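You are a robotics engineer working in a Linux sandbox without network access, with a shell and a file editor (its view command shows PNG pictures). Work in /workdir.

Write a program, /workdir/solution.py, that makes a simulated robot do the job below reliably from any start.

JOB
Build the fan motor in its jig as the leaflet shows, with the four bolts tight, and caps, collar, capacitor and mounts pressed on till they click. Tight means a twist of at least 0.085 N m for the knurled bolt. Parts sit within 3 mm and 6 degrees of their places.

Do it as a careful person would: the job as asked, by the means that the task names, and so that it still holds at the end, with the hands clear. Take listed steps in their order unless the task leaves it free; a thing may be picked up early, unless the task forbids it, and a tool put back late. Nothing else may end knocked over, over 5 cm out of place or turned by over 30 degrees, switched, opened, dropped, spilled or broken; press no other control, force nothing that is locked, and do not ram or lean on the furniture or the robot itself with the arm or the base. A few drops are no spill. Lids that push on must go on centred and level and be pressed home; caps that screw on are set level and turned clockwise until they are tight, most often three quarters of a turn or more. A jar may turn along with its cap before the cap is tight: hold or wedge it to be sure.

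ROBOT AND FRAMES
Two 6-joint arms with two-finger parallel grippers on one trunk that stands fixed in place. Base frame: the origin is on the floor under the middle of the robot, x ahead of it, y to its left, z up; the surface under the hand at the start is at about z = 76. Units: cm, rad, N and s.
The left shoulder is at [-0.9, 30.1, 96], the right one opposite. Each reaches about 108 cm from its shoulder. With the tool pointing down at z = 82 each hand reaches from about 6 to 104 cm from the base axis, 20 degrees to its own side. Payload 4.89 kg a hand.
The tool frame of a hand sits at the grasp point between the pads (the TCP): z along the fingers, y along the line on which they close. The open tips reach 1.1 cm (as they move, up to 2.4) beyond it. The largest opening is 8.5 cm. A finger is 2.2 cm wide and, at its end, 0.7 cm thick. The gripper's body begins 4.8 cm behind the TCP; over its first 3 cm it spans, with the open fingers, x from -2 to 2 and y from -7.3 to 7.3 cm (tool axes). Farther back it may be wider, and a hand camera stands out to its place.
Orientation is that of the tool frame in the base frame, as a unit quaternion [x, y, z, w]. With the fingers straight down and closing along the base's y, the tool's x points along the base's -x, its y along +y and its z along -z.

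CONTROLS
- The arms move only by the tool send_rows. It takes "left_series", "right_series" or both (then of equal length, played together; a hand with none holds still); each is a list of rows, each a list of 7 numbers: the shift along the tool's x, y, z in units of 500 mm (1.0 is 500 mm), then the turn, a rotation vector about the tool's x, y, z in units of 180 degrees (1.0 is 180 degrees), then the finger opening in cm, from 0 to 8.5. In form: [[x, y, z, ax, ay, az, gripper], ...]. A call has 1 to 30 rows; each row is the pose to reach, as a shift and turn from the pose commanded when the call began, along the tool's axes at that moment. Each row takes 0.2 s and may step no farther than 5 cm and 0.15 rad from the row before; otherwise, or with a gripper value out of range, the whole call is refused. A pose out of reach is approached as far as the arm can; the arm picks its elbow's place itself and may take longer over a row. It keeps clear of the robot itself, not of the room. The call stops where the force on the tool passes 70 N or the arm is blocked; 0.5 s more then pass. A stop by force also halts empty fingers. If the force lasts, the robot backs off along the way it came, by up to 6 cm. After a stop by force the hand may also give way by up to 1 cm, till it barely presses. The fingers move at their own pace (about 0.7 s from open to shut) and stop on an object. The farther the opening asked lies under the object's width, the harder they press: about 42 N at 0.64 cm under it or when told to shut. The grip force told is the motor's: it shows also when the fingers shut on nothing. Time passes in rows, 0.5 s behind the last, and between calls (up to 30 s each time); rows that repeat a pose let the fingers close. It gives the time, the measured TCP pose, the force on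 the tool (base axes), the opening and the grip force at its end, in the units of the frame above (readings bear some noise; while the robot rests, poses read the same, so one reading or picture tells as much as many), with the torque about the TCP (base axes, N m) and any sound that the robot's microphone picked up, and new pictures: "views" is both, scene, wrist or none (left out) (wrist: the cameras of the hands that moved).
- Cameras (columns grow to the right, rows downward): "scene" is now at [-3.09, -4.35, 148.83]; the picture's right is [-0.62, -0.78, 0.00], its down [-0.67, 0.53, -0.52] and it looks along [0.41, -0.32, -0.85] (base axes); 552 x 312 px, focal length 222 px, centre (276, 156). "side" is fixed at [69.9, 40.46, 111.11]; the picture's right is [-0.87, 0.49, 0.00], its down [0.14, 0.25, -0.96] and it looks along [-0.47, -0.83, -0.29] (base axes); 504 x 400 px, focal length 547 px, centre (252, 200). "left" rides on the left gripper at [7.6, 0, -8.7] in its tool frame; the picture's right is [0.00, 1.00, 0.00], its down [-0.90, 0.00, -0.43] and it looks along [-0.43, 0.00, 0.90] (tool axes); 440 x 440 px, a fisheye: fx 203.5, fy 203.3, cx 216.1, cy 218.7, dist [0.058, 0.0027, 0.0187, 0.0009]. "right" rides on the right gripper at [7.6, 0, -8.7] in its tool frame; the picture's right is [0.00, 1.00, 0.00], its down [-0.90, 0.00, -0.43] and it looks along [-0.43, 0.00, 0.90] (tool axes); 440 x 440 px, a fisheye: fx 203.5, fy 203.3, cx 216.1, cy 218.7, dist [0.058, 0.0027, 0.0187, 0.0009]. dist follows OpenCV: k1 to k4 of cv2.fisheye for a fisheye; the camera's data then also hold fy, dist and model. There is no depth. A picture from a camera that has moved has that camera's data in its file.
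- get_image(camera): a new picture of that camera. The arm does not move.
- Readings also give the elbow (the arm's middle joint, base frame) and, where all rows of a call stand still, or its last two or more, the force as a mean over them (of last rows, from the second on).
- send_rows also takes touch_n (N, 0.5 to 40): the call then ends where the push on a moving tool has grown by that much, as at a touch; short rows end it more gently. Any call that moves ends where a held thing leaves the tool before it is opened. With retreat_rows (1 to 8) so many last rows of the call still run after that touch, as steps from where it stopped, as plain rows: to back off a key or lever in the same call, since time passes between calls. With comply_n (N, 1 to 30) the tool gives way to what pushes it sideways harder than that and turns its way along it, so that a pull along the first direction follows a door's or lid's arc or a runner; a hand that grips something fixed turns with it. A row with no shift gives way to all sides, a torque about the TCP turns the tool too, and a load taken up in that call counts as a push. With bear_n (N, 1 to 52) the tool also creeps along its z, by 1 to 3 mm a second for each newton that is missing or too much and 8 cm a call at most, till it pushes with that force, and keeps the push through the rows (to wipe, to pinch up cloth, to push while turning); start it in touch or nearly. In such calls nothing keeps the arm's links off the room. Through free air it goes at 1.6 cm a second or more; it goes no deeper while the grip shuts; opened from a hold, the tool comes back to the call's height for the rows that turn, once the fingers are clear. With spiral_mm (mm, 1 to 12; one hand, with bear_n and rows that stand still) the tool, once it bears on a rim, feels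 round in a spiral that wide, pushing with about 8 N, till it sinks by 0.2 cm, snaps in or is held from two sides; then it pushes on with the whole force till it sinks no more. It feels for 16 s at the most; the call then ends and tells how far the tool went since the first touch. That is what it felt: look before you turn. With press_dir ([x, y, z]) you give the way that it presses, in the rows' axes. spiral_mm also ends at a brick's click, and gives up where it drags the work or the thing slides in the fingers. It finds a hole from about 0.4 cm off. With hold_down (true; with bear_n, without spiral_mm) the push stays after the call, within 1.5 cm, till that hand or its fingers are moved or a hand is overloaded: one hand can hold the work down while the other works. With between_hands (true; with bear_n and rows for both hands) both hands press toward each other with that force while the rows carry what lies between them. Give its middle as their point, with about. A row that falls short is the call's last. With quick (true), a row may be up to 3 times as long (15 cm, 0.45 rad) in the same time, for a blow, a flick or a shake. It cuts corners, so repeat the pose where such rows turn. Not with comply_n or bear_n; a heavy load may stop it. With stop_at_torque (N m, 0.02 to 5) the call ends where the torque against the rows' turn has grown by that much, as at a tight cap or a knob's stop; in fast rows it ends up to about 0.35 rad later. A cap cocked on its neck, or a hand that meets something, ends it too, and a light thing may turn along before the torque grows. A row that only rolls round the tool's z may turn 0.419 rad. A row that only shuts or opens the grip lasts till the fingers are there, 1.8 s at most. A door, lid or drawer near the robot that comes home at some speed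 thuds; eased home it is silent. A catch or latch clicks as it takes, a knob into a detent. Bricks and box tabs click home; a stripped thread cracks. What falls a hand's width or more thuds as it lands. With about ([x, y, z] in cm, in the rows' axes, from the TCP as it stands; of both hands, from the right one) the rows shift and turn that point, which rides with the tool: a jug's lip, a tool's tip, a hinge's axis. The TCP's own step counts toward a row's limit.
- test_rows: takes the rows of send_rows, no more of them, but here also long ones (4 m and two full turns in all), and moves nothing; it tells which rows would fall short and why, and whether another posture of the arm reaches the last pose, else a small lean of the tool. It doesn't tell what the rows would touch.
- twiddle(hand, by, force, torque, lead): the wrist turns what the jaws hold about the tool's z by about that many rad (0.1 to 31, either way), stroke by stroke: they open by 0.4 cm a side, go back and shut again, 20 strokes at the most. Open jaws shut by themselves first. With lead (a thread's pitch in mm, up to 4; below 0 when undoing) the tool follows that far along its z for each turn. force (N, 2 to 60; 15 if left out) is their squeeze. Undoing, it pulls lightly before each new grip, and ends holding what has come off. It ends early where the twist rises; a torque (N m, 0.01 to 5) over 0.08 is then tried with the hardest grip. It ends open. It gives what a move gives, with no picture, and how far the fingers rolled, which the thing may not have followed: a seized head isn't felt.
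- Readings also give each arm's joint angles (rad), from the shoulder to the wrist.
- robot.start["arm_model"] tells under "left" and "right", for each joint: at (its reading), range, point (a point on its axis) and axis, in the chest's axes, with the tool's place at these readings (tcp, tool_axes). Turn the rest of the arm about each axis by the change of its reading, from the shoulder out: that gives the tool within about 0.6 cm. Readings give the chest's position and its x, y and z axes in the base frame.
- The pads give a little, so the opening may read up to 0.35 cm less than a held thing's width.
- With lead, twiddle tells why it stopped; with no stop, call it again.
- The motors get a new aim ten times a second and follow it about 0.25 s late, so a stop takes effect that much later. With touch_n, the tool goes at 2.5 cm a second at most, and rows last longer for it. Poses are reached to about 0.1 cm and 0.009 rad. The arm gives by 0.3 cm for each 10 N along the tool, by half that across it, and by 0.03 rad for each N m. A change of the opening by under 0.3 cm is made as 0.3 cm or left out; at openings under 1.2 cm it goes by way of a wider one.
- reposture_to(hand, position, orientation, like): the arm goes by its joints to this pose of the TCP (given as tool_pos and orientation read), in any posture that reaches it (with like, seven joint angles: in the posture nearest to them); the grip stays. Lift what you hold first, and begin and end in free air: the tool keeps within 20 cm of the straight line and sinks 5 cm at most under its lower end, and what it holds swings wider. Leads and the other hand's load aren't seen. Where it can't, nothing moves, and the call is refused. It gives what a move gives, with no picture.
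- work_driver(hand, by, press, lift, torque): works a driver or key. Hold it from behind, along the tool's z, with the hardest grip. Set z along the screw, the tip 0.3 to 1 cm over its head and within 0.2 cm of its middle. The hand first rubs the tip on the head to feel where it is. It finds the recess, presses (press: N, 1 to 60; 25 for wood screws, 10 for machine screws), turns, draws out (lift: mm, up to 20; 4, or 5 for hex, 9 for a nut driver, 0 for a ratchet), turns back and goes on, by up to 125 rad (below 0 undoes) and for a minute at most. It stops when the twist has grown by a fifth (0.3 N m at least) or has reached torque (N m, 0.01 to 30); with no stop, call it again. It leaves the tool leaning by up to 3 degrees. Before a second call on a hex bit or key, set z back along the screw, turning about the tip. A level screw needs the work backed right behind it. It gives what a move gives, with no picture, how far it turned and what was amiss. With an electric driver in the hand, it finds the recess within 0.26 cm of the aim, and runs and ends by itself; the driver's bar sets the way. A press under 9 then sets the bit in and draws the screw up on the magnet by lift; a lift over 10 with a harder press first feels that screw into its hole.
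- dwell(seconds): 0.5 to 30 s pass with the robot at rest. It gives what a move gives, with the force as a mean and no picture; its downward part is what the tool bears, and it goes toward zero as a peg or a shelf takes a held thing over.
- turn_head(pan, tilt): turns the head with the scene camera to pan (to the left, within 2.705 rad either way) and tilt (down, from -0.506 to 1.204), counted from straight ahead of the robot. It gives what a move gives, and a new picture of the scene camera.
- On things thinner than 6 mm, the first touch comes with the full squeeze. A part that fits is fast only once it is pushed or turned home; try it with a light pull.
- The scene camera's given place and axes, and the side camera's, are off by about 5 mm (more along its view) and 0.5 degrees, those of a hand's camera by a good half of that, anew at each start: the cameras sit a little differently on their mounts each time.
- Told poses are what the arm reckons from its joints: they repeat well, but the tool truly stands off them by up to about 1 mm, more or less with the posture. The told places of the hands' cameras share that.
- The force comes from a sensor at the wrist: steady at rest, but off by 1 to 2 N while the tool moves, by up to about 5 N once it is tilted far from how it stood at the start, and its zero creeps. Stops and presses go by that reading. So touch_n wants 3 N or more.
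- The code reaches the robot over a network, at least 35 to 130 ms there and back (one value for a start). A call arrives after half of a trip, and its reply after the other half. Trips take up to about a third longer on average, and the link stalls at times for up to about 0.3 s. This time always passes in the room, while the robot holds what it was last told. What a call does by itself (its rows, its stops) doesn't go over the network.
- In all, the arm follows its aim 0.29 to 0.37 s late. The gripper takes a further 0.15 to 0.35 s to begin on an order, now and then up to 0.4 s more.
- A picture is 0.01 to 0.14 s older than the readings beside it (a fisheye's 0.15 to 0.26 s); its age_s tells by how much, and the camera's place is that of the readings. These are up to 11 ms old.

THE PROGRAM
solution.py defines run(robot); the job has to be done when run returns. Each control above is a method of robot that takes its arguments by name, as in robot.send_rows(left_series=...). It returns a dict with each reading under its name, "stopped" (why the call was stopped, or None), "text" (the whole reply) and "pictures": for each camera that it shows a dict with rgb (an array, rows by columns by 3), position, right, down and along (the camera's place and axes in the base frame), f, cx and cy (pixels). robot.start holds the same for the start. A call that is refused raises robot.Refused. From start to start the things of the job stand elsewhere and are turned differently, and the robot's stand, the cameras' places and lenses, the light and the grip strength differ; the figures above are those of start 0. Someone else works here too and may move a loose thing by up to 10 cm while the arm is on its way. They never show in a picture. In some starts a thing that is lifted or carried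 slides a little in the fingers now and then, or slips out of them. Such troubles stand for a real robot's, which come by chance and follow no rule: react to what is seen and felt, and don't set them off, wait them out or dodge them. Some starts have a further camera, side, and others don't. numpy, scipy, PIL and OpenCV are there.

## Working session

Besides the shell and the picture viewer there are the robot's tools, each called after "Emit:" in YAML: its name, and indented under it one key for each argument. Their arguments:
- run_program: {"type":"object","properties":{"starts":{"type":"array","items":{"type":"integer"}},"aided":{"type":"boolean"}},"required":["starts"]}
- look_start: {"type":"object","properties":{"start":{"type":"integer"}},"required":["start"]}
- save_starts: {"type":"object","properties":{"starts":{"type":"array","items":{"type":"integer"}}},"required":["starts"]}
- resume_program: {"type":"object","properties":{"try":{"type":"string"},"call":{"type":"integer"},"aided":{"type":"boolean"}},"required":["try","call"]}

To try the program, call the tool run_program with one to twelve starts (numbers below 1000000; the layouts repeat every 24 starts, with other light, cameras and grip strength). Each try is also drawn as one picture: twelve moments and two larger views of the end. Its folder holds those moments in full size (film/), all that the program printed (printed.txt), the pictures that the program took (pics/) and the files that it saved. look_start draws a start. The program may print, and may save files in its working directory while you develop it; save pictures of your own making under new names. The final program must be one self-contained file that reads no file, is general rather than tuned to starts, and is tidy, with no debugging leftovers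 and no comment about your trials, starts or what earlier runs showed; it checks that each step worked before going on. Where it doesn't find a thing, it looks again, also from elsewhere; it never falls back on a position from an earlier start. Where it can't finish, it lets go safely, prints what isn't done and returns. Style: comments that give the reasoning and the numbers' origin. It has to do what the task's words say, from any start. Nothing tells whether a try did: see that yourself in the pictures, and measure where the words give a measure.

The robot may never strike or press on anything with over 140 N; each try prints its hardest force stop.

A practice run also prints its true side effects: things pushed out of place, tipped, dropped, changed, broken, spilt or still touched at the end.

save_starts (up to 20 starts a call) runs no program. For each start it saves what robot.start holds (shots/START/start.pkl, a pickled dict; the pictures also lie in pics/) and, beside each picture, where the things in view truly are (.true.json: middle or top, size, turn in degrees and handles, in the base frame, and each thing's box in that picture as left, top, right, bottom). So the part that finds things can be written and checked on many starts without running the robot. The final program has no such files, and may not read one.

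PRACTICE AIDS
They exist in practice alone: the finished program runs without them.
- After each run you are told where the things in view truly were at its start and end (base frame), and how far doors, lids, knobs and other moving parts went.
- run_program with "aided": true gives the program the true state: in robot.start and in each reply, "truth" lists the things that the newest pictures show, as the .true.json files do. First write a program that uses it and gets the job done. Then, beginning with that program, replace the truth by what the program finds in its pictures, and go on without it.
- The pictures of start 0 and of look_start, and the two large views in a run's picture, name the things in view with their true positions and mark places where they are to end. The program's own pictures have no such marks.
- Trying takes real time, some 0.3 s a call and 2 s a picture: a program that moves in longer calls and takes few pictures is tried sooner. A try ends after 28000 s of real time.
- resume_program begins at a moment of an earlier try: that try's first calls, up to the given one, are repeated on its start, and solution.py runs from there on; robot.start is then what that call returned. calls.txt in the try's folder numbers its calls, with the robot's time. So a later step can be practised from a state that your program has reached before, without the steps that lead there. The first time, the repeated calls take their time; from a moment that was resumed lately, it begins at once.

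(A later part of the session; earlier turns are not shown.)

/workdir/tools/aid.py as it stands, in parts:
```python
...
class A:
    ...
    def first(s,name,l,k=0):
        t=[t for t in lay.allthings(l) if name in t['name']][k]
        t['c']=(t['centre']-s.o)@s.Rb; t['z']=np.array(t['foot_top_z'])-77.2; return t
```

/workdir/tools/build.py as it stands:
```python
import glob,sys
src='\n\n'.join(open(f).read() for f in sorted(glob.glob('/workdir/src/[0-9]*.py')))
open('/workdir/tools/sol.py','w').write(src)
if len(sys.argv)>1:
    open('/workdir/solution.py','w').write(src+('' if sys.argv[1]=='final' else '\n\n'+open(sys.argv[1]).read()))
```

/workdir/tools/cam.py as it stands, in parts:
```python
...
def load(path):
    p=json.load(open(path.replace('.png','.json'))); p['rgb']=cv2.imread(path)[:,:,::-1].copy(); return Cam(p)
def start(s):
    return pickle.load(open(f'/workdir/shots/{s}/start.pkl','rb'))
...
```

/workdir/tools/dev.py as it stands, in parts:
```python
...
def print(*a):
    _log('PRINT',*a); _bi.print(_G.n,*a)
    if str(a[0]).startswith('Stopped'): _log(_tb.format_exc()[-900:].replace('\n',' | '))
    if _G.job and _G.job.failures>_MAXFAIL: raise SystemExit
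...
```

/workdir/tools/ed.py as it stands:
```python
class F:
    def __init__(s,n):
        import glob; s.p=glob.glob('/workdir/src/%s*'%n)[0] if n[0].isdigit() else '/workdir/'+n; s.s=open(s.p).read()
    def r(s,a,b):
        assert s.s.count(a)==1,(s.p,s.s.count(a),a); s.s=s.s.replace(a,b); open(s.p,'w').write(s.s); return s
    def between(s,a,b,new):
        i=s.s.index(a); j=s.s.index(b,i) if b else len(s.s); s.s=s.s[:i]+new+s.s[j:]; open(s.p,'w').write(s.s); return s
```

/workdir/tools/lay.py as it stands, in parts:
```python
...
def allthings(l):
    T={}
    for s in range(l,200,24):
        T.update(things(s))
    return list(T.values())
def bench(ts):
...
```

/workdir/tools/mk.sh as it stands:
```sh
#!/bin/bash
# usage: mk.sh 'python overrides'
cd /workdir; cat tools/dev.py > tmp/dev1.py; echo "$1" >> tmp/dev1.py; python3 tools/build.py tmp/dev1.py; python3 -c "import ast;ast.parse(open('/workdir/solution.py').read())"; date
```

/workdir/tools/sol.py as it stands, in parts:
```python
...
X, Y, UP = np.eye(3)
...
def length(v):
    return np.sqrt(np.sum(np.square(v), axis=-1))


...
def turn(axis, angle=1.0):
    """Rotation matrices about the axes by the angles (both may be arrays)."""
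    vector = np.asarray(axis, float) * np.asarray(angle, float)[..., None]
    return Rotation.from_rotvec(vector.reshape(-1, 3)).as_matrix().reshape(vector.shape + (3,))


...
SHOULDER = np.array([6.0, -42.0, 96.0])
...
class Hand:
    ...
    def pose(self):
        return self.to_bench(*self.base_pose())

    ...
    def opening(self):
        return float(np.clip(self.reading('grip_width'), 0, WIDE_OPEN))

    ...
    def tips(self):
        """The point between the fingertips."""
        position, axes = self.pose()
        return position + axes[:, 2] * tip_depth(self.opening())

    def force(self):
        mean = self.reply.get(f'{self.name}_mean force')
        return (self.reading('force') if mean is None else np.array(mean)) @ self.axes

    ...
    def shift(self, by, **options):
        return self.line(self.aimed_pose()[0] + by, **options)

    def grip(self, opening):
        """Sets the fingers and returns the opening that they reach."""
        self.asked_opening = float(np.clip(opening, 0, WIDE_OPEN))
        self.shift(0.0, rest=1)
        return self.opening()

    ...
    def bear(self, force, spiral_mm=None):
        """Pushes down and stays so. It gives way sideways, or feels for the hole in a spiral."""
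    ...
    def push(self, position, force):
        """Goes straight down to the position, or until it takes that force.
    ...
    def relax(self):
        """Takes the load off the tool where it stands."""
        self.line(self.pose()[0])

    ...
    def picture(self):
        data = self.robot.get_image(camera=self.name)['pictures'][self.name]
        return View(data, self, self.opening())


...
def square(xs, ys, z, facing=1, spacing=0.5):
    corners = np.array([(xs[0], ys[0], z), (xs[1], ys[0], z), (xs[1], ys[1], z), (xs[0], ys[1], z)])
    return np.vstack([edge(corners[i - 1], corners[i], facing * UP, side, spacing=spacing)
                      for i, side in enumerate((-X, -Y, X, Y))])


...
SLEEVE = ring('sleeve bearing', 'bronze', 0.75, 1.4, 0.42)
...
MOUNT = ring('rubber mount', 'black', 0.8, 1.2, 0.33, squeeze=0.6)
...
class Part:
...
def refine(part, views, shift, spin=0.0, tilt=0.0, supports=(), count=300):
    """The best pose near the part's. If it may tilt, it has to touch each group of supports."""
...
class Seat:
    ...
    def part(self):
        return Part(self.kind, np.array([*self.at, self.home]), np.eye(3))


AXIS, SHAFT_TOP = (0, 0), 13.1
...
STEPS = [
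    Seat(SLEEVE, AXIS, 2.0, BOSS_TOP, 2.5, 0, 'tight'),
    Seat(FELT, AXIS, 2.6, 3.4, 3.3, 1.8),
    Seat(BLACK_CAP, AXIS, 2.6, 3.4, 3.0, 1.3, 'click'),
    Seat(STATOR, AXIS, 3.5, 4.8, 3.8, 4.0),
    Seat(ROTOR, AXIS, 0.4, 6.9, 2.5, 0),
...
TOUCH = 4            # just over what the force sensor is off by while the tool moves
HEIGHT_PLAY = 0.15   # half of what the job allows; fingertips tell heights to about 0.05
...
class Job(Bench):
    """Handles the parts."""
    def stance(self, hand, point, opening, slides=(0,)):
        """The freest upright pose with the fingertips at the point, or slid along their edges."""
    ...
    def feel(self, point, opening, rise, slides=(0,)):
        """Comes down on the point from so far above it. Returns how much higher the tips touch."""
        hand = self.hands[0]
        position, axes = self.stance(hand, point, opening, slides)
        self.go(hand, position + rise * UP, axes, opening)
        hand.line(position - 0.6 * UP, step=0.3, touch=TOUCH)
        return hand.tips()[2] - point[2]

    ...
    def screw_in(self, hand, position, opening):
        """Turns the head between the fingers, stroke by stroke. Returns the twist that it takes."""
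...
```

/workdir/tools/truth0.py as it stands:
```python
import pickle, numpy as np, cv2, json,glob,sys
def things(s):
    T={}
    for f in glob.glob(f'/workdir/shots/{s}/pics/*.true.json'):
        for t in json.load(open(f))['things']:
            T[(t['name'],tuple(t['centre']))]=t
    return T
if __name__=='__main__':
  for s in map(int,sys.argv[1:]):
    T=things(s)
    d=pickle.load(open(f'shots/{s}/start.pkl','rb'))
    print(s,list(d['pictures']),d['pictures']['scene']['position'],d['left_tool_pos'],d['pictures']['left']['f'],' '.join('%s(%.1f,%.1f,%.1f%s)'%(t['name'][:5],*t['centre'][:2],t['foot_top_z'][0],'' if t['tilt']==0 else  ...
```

```bash
cd /workdir && cat tools/lay.py; grep -h FRAME runs/029_*/log.txt | cut -c1-100; cat src/60_plan.py
```

```text
import sys,glob,json,numpy as np
sys.path.insert(0,'/workdir/tools')
from truth0 import things
from scipy.spatial.transform import Rotation as Rot
def allthings(l):
    T={}
    for s in range(l,200,24):
        T.update(things(s))
    return list(T.values())
def bench(ts):
    f=[t for t in ts if 'felt' in t['name']]
    b=[t for t in ts if 'bolt' in t['name']]
    if len(f)==2:
        yaw=np.radians(f[0]['yaw']+90); R=Rot.from_euler('z',yaw).as_matrix()
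        return np.mean([t['centre'] for t in f],0)-R@[-8.5,15.5,1.1],yaw
    if len(b)!=4: return bench(allthings(16))
    yaw=np.radians(b[0]['yaw']+90); R=Rot.from_euler('z',yaw).as_matrix()
    o=np.mean([t['centre'] for t in b],0)-R@[-1.5,-25.5,0]; o[2]=77.2
    return o,yaw
if __name__=='__main__':
    for l in range(24):
        ts=allthings(l)
        try:o,yaw=bench(ts)
        except Exception as e: print(l,'?'); continue
        R=Rot.from_euler('z',yaw).as_matrix()
        print(l,o.round(1)[:2],round(np.degrees(yaw)),' '.join('%s(%.0f,%.0f%s)'%(t['name'][:3]+t['name'].split()[-1][0],*((t['centre']-o)@R)[:2],'' if t['tilt']==0 else ' T%d'%t['tilt']) for t in sorted(ts,key=lambda t:t['name']) if not any(k in t['name'] for k in ('felt','bolt','washer'))))
51 131 FRAME left [72.45 11.7  77.22] 44.86 [ 0.25  0.15 -0.05  0.2  -0.01  0.08]
51 131 FRAME right [72.49 11.73 77.25] 44.99 [-0.18  0.41  0.09  0.54  0.19  0.18]
60 161 FRAME right [72.48 -2.52 77.23] 44.98 [ 0.12  0.11 -0.45  0.11 -0.04  0.06]
60 161 FRAME left [72.48 -2.47 77.15] 45.28 [ 0.13  0.01  0.42  0.43 -0.27 -0.02]
57 163 FRAME left [75.97  8.12 77.14] 45.12 [ 0.34 -0.11 -0.66  0.23 -0.13  0.03]
57 163 FRAME right [76.04  8.07 77.1 ] 45.15 [ 0.17  0.21 -0.44 -0.03 -0.29 -0.15]
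46 123 FRAME right [79.5  -2.51 77.07] 44.87 [ 0.09 -0.01  0.3   0.31 -0.06  0.09]
46 123 FRAME left [79.52 -2.5  77.13] 45.09 [ 0.07 -0.13  0.56 -0.08  0.12  0.15]
53 144 FRAME left [75.99  8.13 77.23] 45.1 [ 0.29 -0.32  0.04  0.01  0.02  0.07]
53 144 FRAME right [75.99  8.18 77.15] 45.09 [-0.17  0.19 -0.24  0.34 -0.09 -0.01]
54 151 FRAME left [79.44 11.63 77.12] 45.14 [-0.23 -0.   -0.22 -0.23  0.37 -0.01]
54 151 FRAME right [79.52 11.65 77.12] 44.95 [ 0.23 -0.09  0.23  0.08 -0.08 -0.06]
46 115 FRAME left [75.97 15.25 77.11] 45.22 [-0.21  0.12  0.39  0.24 -0.5  -0.23]
46 115 FRAME right [75.96 15.3  77.2 ] 44.99 [ 0.1   0.21  0.56 -0.23 -0.25 -0.09]
49 148 FRAME right [65.44  4.59 77.18] 45.19 [ 0.02 -0.09 -0.53 -0.42 -0.12 -0.01]
49 148 FRAME left [65.51  4.65 77.2 ] 45.14 [ 0.22  0.21  0.13  0.03 -0.17 -0.05]
53 152 FRAME left [79.53  4.62 77.16] 44.93 [0.18 0.28 0.7  0.09 0.17 0.25]
53 152 FRAME right [79.54  4.62 77.15] 45.2 [-0.1   0.24  0.26  0.16  0.16  0.11]
79 233 FRAME right [69.    8.11 77.19] 44.89 [ 0.47  0.14 -0.28  0.08 -0.37 -0.04]
79 233 FRAME left [68.89  8.11 77.08] 45.09 [-0.22 -0.24 -0.22  0.25 -0.39 -0.17]
48 128 FRAME left [75.99  8.1  77.17] 44.96 [ 0.05  0.03 -0.28 -0.3  -0.05  0.02]
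48 128 FRAME right [76.02  8.06 77.14] 44.89 [ 0.05  0.24  0.35  0.29 -0.14 -0.03]
45 125 FRAME right [65.37 11.63 77.15] 44.76 [-0.01 -0.01  0.17  0.03  0.14  0.24]
45 125 FRAME left [65.38 11.57 77.11] 44.71 [ 0.23  0.05 -0.13  0.15  0.08  0.15]
# --------------------------------------------------------------------------------------------------
# Planning a pick and place
# --------------------------------------------------------------------------------------------------

LEAST_GAP = 0.09   # about what the arm and the pictures are off by
COST_MAX = 12.0    # an easy move costs under 1, standing a small ring up about 4
LEAN_MAX = 1.2     # leaning farther, the gripper's body meets the board


@dataclass(eq=False)
class Goal:
    choices: list          # pairs of a pose for the part and its cost
    seat: Seat = None
    lean_max: float = LEAN_MAX


@dataclass(eq=False)
class Move:
    cost: float
    hand: Hand
    width: float
    opening: float
    held: Part             # in the tool frame
    start: Part
    end: Part
    seat: Seat


def tool_pose(held, part):
    """Where the tool has to be for the part that it holds to have the given part's pose."""
    axes = part.axes @ held.axes.T
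    return part.foot - axes @ held.foot, axes


def lift_of(seat):
    """How far a part goes straight up or down before it is free of the seat, or of the bench."""
    return seat.mouth - seat.home + 1.2 if seat else 2.0


def rise_over(part, position, axes, opening):
    """How far the tool has to go up for its fingertips to be well over the part."""
    top = max(solid.corners()[:, 2].max() for solid in part.solids())
    return top + 2.0 - position[..., 2] - axes[..., 2, 2] * tip_depth(opening)


def spins(kind):
    """The turns about its own axis that leave a part's grasps the same."""
    count = 24 if kind.is_round else 4
    return turn(UP, np.arange(count) * 2 * np.pi / count)


def alike(part):
    """All the poses that look the same as the part's. One has its y level, for the fingers."""
    axes = part.axes
    if part.kind.is_round:
        level = unit(np.cross(UP, axes[:, 2]) + 1e-6 * Y)
        axes = np.stack([np.cross(level, axes[:, 2]), level, axes[:, 2]], -1)
    ways = [axes, axes @ turn(Y, np.pi)] if part.kind.reversible else [axes]
    return [Part(part.kind, part.centre - way[:, 2] * part.kind.height / 2, way @ spin)
            for way in ways if way[2, 2] > -0.3 or len(ways) == 1 for spin in spins(part.kind)]


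def side_grasps(kind, width, low, high):
    """Tool poses, in the part's frame, that pinch its sides between two heights, with costs."""
    pitches = np.radians(np.r_[3, 6, 10, 15:166:7.5])
    count = int((high - low) / 1.2) + 1
    pitch, anchor, across, depth = grid(
        np.r_[0, pitches, -pitches], low + (np.arange(count) + 0.5) / count * (high - low),
        (-0.85, -0.6, -0.3, 0, 0.3, 0.6, 0.85), (-0.15, 0, 0.1, 0.2, 0.3, 0.45, 0.6, 0.8, 1.1)).T
    axes = turn(Y, pitch) @ DOWNWARD
    tips = np.outer(anchor, UP) + across[:, None] * axes[..., 0] + depth[:, None] * axes[..., 2]
    # A pad touches along a line. It has to reach 2 mm past that line, or the part pops out.
    heights, covered = np.linspace(low, high, 41), True
    for beside in (-0.2, 0.2):
        on_pad = (grid((beside,), (0,), heights) - tips[:, None]) @ axes
        covered &= ((np.abs(on_pad[..., 0]) < PAD_HALF_WIDTH)
                    & (np.abs(on_pad[..., 2] + PAD_LENGTH / 2) < PAD_LENGTH / 2))
    contact = covered.mean(1) * (high - low)
    middle = covered @ heights / np.maximum(covered.sum(1), 1)
    lever = np.abs((middle - kind.solids[0].centre[2]) * np.sin(pitch))
    cost = (2 * np.maximum(1 - contact / min(high - low, 2.5), 0) ** 2 + 0.2 * np.abs(across)
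            + 0.1 * lever ** 2)
    good = contact > min(0.3, 0.3 * kind.height)
    return (tips - axes[..., 2] * tip_depth(width))[good], axes[good], cost[good]


def end_grasps(kind):
    """Tool poses that pinch a lying part by its end faces, where its sides are out of reach."""
    across, depth = kind.width * grid((-0.6, -0.45, -0.3, 0, 0.3, 0.45, 0.6), (-0.1, 0.1, 0.35)).T
    axes = np.tile(np.stack([Y, UP, X], -1), (len(across), 1, 1))
    positions = kind.height / 2 * UP + np.outer(across, Y) + np.outer(depth - tip_depth(kind.height), X)
    return positions, axes, 1 + 0.3 * np.abs(across) - 0.3 * depth


class Options:
    """The tool poses for each grasp (rows) with each pose of the part (columns), and their costs."""

    def __init__(self, hand, positions, axes, width, goal):
        self.hand, self.width = hand, width
        self.parts = [part for part, _ in goal.choices]
        part_axes = np.array([part.axes for part in self.parts])
        self.positions = [part.foot for part in self.parts] + np.einsum('aij,gj->gai', part_axes, positions)
        self.axes = part_axes @ axes[:, None]
        lean = np.arccos(np.clip(-self.axes[..., 2, 2], -1, 1))
        self.cost = np.full(lean.shape, np.inf)
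        good = lean < goal.lean_max
        corners = grid((-PAD_HALF_WIDTH, PAD_HALF_WIDTH), (-width / 2, width / 2), (tip_depth(width),))

        def is_over_bench(positions, axes):
            pads = positions[:, None] + corners @ axes.transpose(0, 2, 1)
            return gaps(pads, 0.0, [BOARD, TABLE]) > LEAST_GAP

        def can_leave(positions, axes):
            rise = np.maximum(rise_over(self.parts[0], positions, axes, width), lift_of(goal.seat))
            return hand.reaches(positions + np.outer(rise, UP), axes)

        for test in (is_over_bench, hand.reaches, can_leave):
            if good.any():
                good[good] = test(self.positions[good], self.axes[good])
        if good.any():
            self.cost[good] = (([cost for _, cost in goal.choices] + lean * (1 + lean))[good]
                               + 0.02 * effort(hand, self.positions[good], self.axes[good]))

    def cheapest(self, rows, budgets, opening, solids):
        """For each of the rows, the best column that keeps clear of the solids, and its cost."""
        columns = np.argsort(self.cost[rows], 1)[:, :24]
        cost = self.cost[rows[:, None], columns]
        cost[cost > budgets[:, None]] = np.inf
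        positions, axes = self.positions[rows[:, None], columns], self.axes[rows[:, None], columns]
        # Meeting something from above is harmless at a touch's force, so only the room to the
        # sides is paid for: it is measured a little higher up.
        for width, rise, wanted, price in ((opening, 0, 2 * LEAST_GAP, 0), (opening, 0.8, 0.8, 1.5),
                                           (self.width, 0, 2 * LEAST_GAP, 0)):
            good = np.isfinite(cost)
            if good.any():
                ahead = axes[good, :, 2] * (tip_depth(self.width) - tip_depth(width))   # as they shut
                gap = self.hand.clearance(positions[good] + ahead + rise * UP, axes[good], width,
                                          solids, enough=wanted)
                cost[good] += np.where(gap > LEAST_GAP, price * (1 - gap / wanted) ** 2, np.inf)
        return columns[np.arange(len(rows)), cost.argmin(1)], cost.min(1)


def plan(hand, part, goal, solids, by_ends, bound, whim):
    """The cheapest Move that brings the part to the goal, or None if none is under the bound.

    Random costs up to whim make it try another way after a failure."""
    kind, best = part.kind, None
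    source = Goal([(pose, whim * RANDOM.random()) for pose in alike(part)], holder_of(part))
    families = [(hold[0], *side_grasps(kind, *hold)) for hold in kind.holds]
    if by_ends and kind.is_round and kind.height < 5:
        families.append((kind.height, *end_grasps(kind)))
    for width, positions, axes, costs in families:
        usable = np.isfinite(Options(hand, positions, axes, width, source).cost.min(1))
        balls, radii = gripper_balls(width + 0.5)
        balls = positions[usable, None] + balls @ axes[usable].transpose(0, 2, 1)
        usable[usable] = gaps(balls, radii, kind.solids) > 0.2
        if not usable.any():
            continue
        positions, axes = positions[usable], axes[usable]
        costs = costs[usable] + whim * RANDOM.random(len(axes))
        picks, places = (Options(hand, positions, axes, width, end) for end in (source, goal))
        least = costs + picks.cost.min(1) + places.cost.min(1)
        for play, price in ((1.0, 0.0), (0.5, 0.5)):
            for rows in np.array_split(np.argsort(least), len(least) // 12 + 1):
                rows = rows[least[rows] + price < 0.85 * bound]   # small gains aren't worth the time
                if not len(rows):
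                    break
                budgets = bound - price - costs[rows]
                starts, start_costs = picks.cheapest(rows, budgets, width + play, solids)
                ends, end_costs = places.cheapest(rows, budgets - start_costs, width + play, solids)
                totals = price + costs[rows] + start_costs + end_costs
                i = totals.argmin()
                if totals[i] < bound:
                    bound = totals[i]
                    held = Part(kind, -positions[rows[i]] @ axes[rows[i]], axes[rows[i]].T)
                    best = Move(bound, hand, width, width + play, held, picks.parts[starts[i]],
                                places.parts[ends[i]], goal.seat)
    return best


def seated(seat, lean_max=LEAN_MAX):
    """The goal of fitting the seat. The front bracket's tabs go towards the ears."""
    ways = spins(seat.kind)[::2 if seat.kind is FRONT_BRACKET else 1]
    return Goal([(Part(seat.kind, seat.part().foot, axes), 0.0) for axes in ways], seat, lean_max)


def standing(kind, spots):
    """The goal of standing on one of the spots.

    A squat ring rights itself when let go at a tilt, which leaves room for the pads' corners."""
    tipping = np.arctan2(kind.width, kind.height) * (kind.is_round and kind.width > kind.height)
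    releases = np.unique(grid(tipping * np.arange(-3, 4) / 4, (0, 0.3 * bool(tipping))), axis=0)
    return Goal([(Part(kind, spot + (abs(np.sin(tilt)) * kind.width / 2 + drop) * UP,
                       spin @ turn(Y, tilt)), 3.5 * abs(tilt) + 2 * drop)
                 for spot in spots for spin in turn(UP, np.arange(8) * np.pi / 4)
                 for tilt, drop in releases])


def lying(kind, spots):
    """The goal of lying on one of the spots."""
    return Goal([(resting(kind, spot, spin @ lying_axes(kind) @ roll), 0.0) for spot in spots
                 for spin in spins(kind)[::2] for roll in spins(kind)[::12]])


def free_spots(hand, kind, solids, count=3):
    """Roomy places on the board that the hand reaches with ease."""
    margin = max(kind.width, kind.height) / 2 + 1.5
    spots = grid(np.arange(-18.5 + margin, 9.5 - margin), np.arange(-22, 29 - margin), (0,))
    others = [solid for solid in solids if solid not in (BOARD, TABLE)]
    # Tall things need a wider berth, since the hand may have to lean.
    room = gaps(spots[:, None] + np.outer((0.5, 6, 11), UP), np.array([0, 3, 5]), others, 7.0)
    stretch = length(hand.posture(spots + 3 * UP, DOWNWARD)[:, 1:3])
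    merit = room - 0.4 * np.maximum(np.abs(stretch - 54) - 20, 0) - 0.03 * length(spots)
    chosen = []
    for _ in range(count):
        if not chosen or room[merit.argmax()] > margin:
            chosen.append(spots[merit.argmax()])
        merit[length(spots - spots[merit.argmax()]) < 6] = -np.inf
    return chosen
```

```bash
cd /workdir && python3 tools/build.py && cat > tmp/t1.py <<'EOF'
import sys; sys.path.insert(0,'tools')
import numpy as np, pickle
from sol import *
import lay
np.set_printoptions(precision=2,suppress=True,linewidth=200)
class R: pass
for l in range(24):
    try: o,yaw=lay.bench(lay.allthings(l))
    except Exception as e: print(l,'?'); continue
    r=R(); r.start=pickle.load(open('shots/%d/start.pkl'%l,'rb'))
    j=Job(r)
    for h in j.hands: h.origin,h.axes=o,turn(UP,yaw)
    j.hands.sort(key=lambda hand: (max(length((o - SHOULDER * hand.mirror)[:2]), 83), hand.name != 'right'))
    j.loose=[]; j.fitted=[s.part() for s in STEPS[:8]]
    h=j.hands[0]
    out=[]
    for z in (13.1,9.6):
        p,a=j.stance(h,z*UP,1.05); out.append(np.degrees(a[2,:2]).round(1))
    print(l,o.round(1),round(np.degrees(yaw)),h.name,round(length((o - SHOULDER * h.mirror)[:2]),1),*out)
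EOF
./py tmp/t1.py
```

```text
0 [ 44.5 -38.   77.2] 0 right 38.7 [0. 0.] [0. 0.]
1 [65.4  4.6 77.2] 45 right 75.5 [0. 0.] [0. 0.]
2 [76.   8.2 77.2] 45 left 77.8 [0. 0.] [0. 0.]
3 [65.4 11.7 77.2] 45 right 80.1 [0. 0.] [0. 0.]
4 [72.5 18.8 77.2] 45 left 70.4 [0. 0.] [0. 0.]
5 [72.5 11.7 77.2] 45 left 73.1 [0. 0.] [0. 0.]
6 [72.5 -2.4 77.2] 45 right 77.3 [0. 0.] [0. 0.]
7 [69.  -6.  77.2] 45 right 72.5 [0. 0.] [0. 0.]
8 [79.6 -2.4 77.2] 45 right 83.5 [0. 0.] [0. 0.]
9 [76.   8.2 77.2] 45 left 77.8 [0. 0.] [0. 0.]
10 [79.6 11.7 77.2] 45 left 79.6 [0. 0.] [0. 0.]
11 [79.6 -2.4 77.2] 45 right 83.5 [0. 0.] [0. 0.]
12 [76.   8.2 77.2] 45 left 77.8 [0. 0.] [0. 0.]
13 [79.6 11.7 77.2] 45 left 79.6 [0. 0.] [0. 0.]
14 [84.5  2.  77.2] 0 left 88.1 [0. 0.] [0. 0.]
15 [69.  15.2 77.2] 45 left 68.4 [0. 0.] [0. 0.]
16 [69.   8.2 77.2] 45 right 80.5 [0. 0.] [0. 0.]
17 [76.  15.3 77.2] 45 left 75.0 [0. 0.] [0. 0.]
18 [65.4  4.6 77.2] 45 right 75.5 [0. 0.] [0. 0.]
19 [65.4  4.6 77.2] 45 right 75.5 [0. 0.] [0. 0.]
20 [79.6  4.6 77.2] 45 left 82.5 [0. 0.] [0. 0.]
21 [76.  15.3 77.2] 45 left 75.0 [0. 0.] [0. 0.]
22 [76.   8.2 77.2] 45 left 77.8 [0. 0.] [0. 0.]
23 [69.   8.2 77.2] 45 right 80.5 [0. 0.] [0. 0.]
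```

```bash
cd /workdir && cat > tmp/e.py <<'EOF'
import sys; sys.path.insert(0,'tools')
from ed import F
F('80').between("    def drive_down(self, top):","    def screw_in(",'''    def withdraw(self, height):
        """Takes the fingertips off what they press, up to the height."""
        hand = self.hands[0]
        if hand.force()[2] > TOUCH:
            hand.relax()
        if hand.opening() > hand.asked_opening + 0.15:   # wedged apart, they would pull it out
            hand.grip(hand.opening() + 0.6)
        hand.shift((height - hand.tips()[2]) * UP, step=1.5)

    def drive_down(self, seat, short):
        """Pushes a sleeve down that drags on the shaft, which takes about 25 N.

        It jams unless it is pushed evenly from both sides, on a ledge that is only 0.35 wide."""
        hand, top, clear = self.hands[0], seat.top(), SHAFT_TOP + 1.5
        # Parted fingertips would curl in and catch on the shaft's end, so shut ones go first.
        if top[2] + short > SHAFT_TOP:
            excess = self.feel(SHAFT_TOP * UP, 0, SLEEVE.height + 0.5)
            hand.push(hand.pose()[0] - (excess + 0.1) * UP, 45)
            self.withdraw(clear)
            short = SHAFT_TOP - top[2]
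        # The shaft's end has about as much play as a look at it is off by, so the first try
        # splits the difference and later ones go by the one or the other.
        seen = refine(Part(SLEEVE, (seat.home + short) * UP, np.eye(3)), [hand.picture()], 0.2)
        trust = (0.5, 1, 0)[self.failures % 3]
        self.feel(top + trust * seen.foot * [1, 1, 0], seat.tips, SHAFT_TOP + 0.6 - top[2])
        hand.push(hand.pose()[0] + top - hand.tips(), 45)
        self.withdraw(clear)

    def press_home(self, seat, short):
        """Pushes the part home with the fingertips. Returns how far its top is felt too high."""
        hand, top = self.hands[0], seat.top()
        on_shaft = seat.fit == 'tight' and seat.mouth > top[2]
        if on_shaft and short > 1:
            self.drive_down(seat, short)
        rise = max(short, seat.mouth - top[2]) + 0.8
        slides = (-0.6, -0.3, 0, 0.3, 0.6) if seat.kind is MOUNT else (0,)
        excess = self.feel(top, seat.tips, rise, slides)
        forces = {'loose': [10, 20], 'thread': []}.get(seat.fit, [20, 30, 40, 50, 52])
        fast = seat.fit != 'click' and seat is not STEPS[0]
        while forces and -2 * HEIGHT_PLAY < excess < (1 if on_shaft else np.inf):
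            # The rear sleeve may stick askew, and the rotor with it; 40 N set it square.
            fast |= forces[0] > 40 if seat.fit == 'tight' else any(h.heard_click for h in self.hands)
            if fast and excess < 0.6 * HEIGHT_PLAY:
                break
            hand.bear(forces[0])
            before, excess = excess, hand.tips()[2] - top[2]
            if before - excess < 0.15:
                forces.pop(0)
        self.withdraw(top[2] + rise + 0.5)
        return excess

''')
F('55').r('''        return Part(self.kind, np.array([*self.at, self.home]), np.eye(3))
''','''        return Part(self.kind, np.array([*self.at, self.home]), np.eye(3))

    def top(self):
        return np.array([*self.at, self.home + self.kind.height])
''').r("SHAFT_TOP, 12.9, 1.1, 'tight')","SHAFT_TOP, 12.9, 1.05, 'tight')")
EOF
python3 tmp/e.py && tools/mk.sh "_MAXFAIL=5" && cat tools/sum.py
```

```text
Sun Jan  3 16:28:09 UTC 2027
# one line per run for a step: touches and bears
import sys,glob,re
step=sys.argv[2]
for d in sorted(glob.glob('/workdir/runs/'+sys.argv[1]+'*')):
    on=False; o=[]
    try: L=open(d+'/log.txt')
    except: continue
    for l in L:
        w=l.split()
        if len(w)>3 and w[2]=='STEP': on=w[3]==step; continue
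        if not on: continue
        v=[[float(x) for x in m.split()] for m in re.findall(r'\[([-\d. ]+)\]',l)]
        if ' touch ' in l and ('foot' in l or 'tips' in l): o.append('%s%.2f'%('f' if 'foot' in l else 't',v[0][2])+('(%.1f,%.1f)'%tuple(v[0][:2]) if len(sys.argv)>3 else ''))
        elif ' bear (' in l: o.append('B'+re.search(r'\((.*?),?\)',l)[1].replace(', ','s')+':%.2f'%v[0][2])
        elif ' pick ' in l: o.append(w[3][0].upper()+w[5][1:])
        elif 'snap' in l: o.append('snap')
        elif 'PRINT' in l: o.append('!')
        elif w[2:3]==['w']: o.append('w%s/%.0f'%(w[3],float(w[4])))
        elif w[2:3]==['tight']: o.append('T'+w[3])
    if o: print(d.split('start')[1],*o)
```

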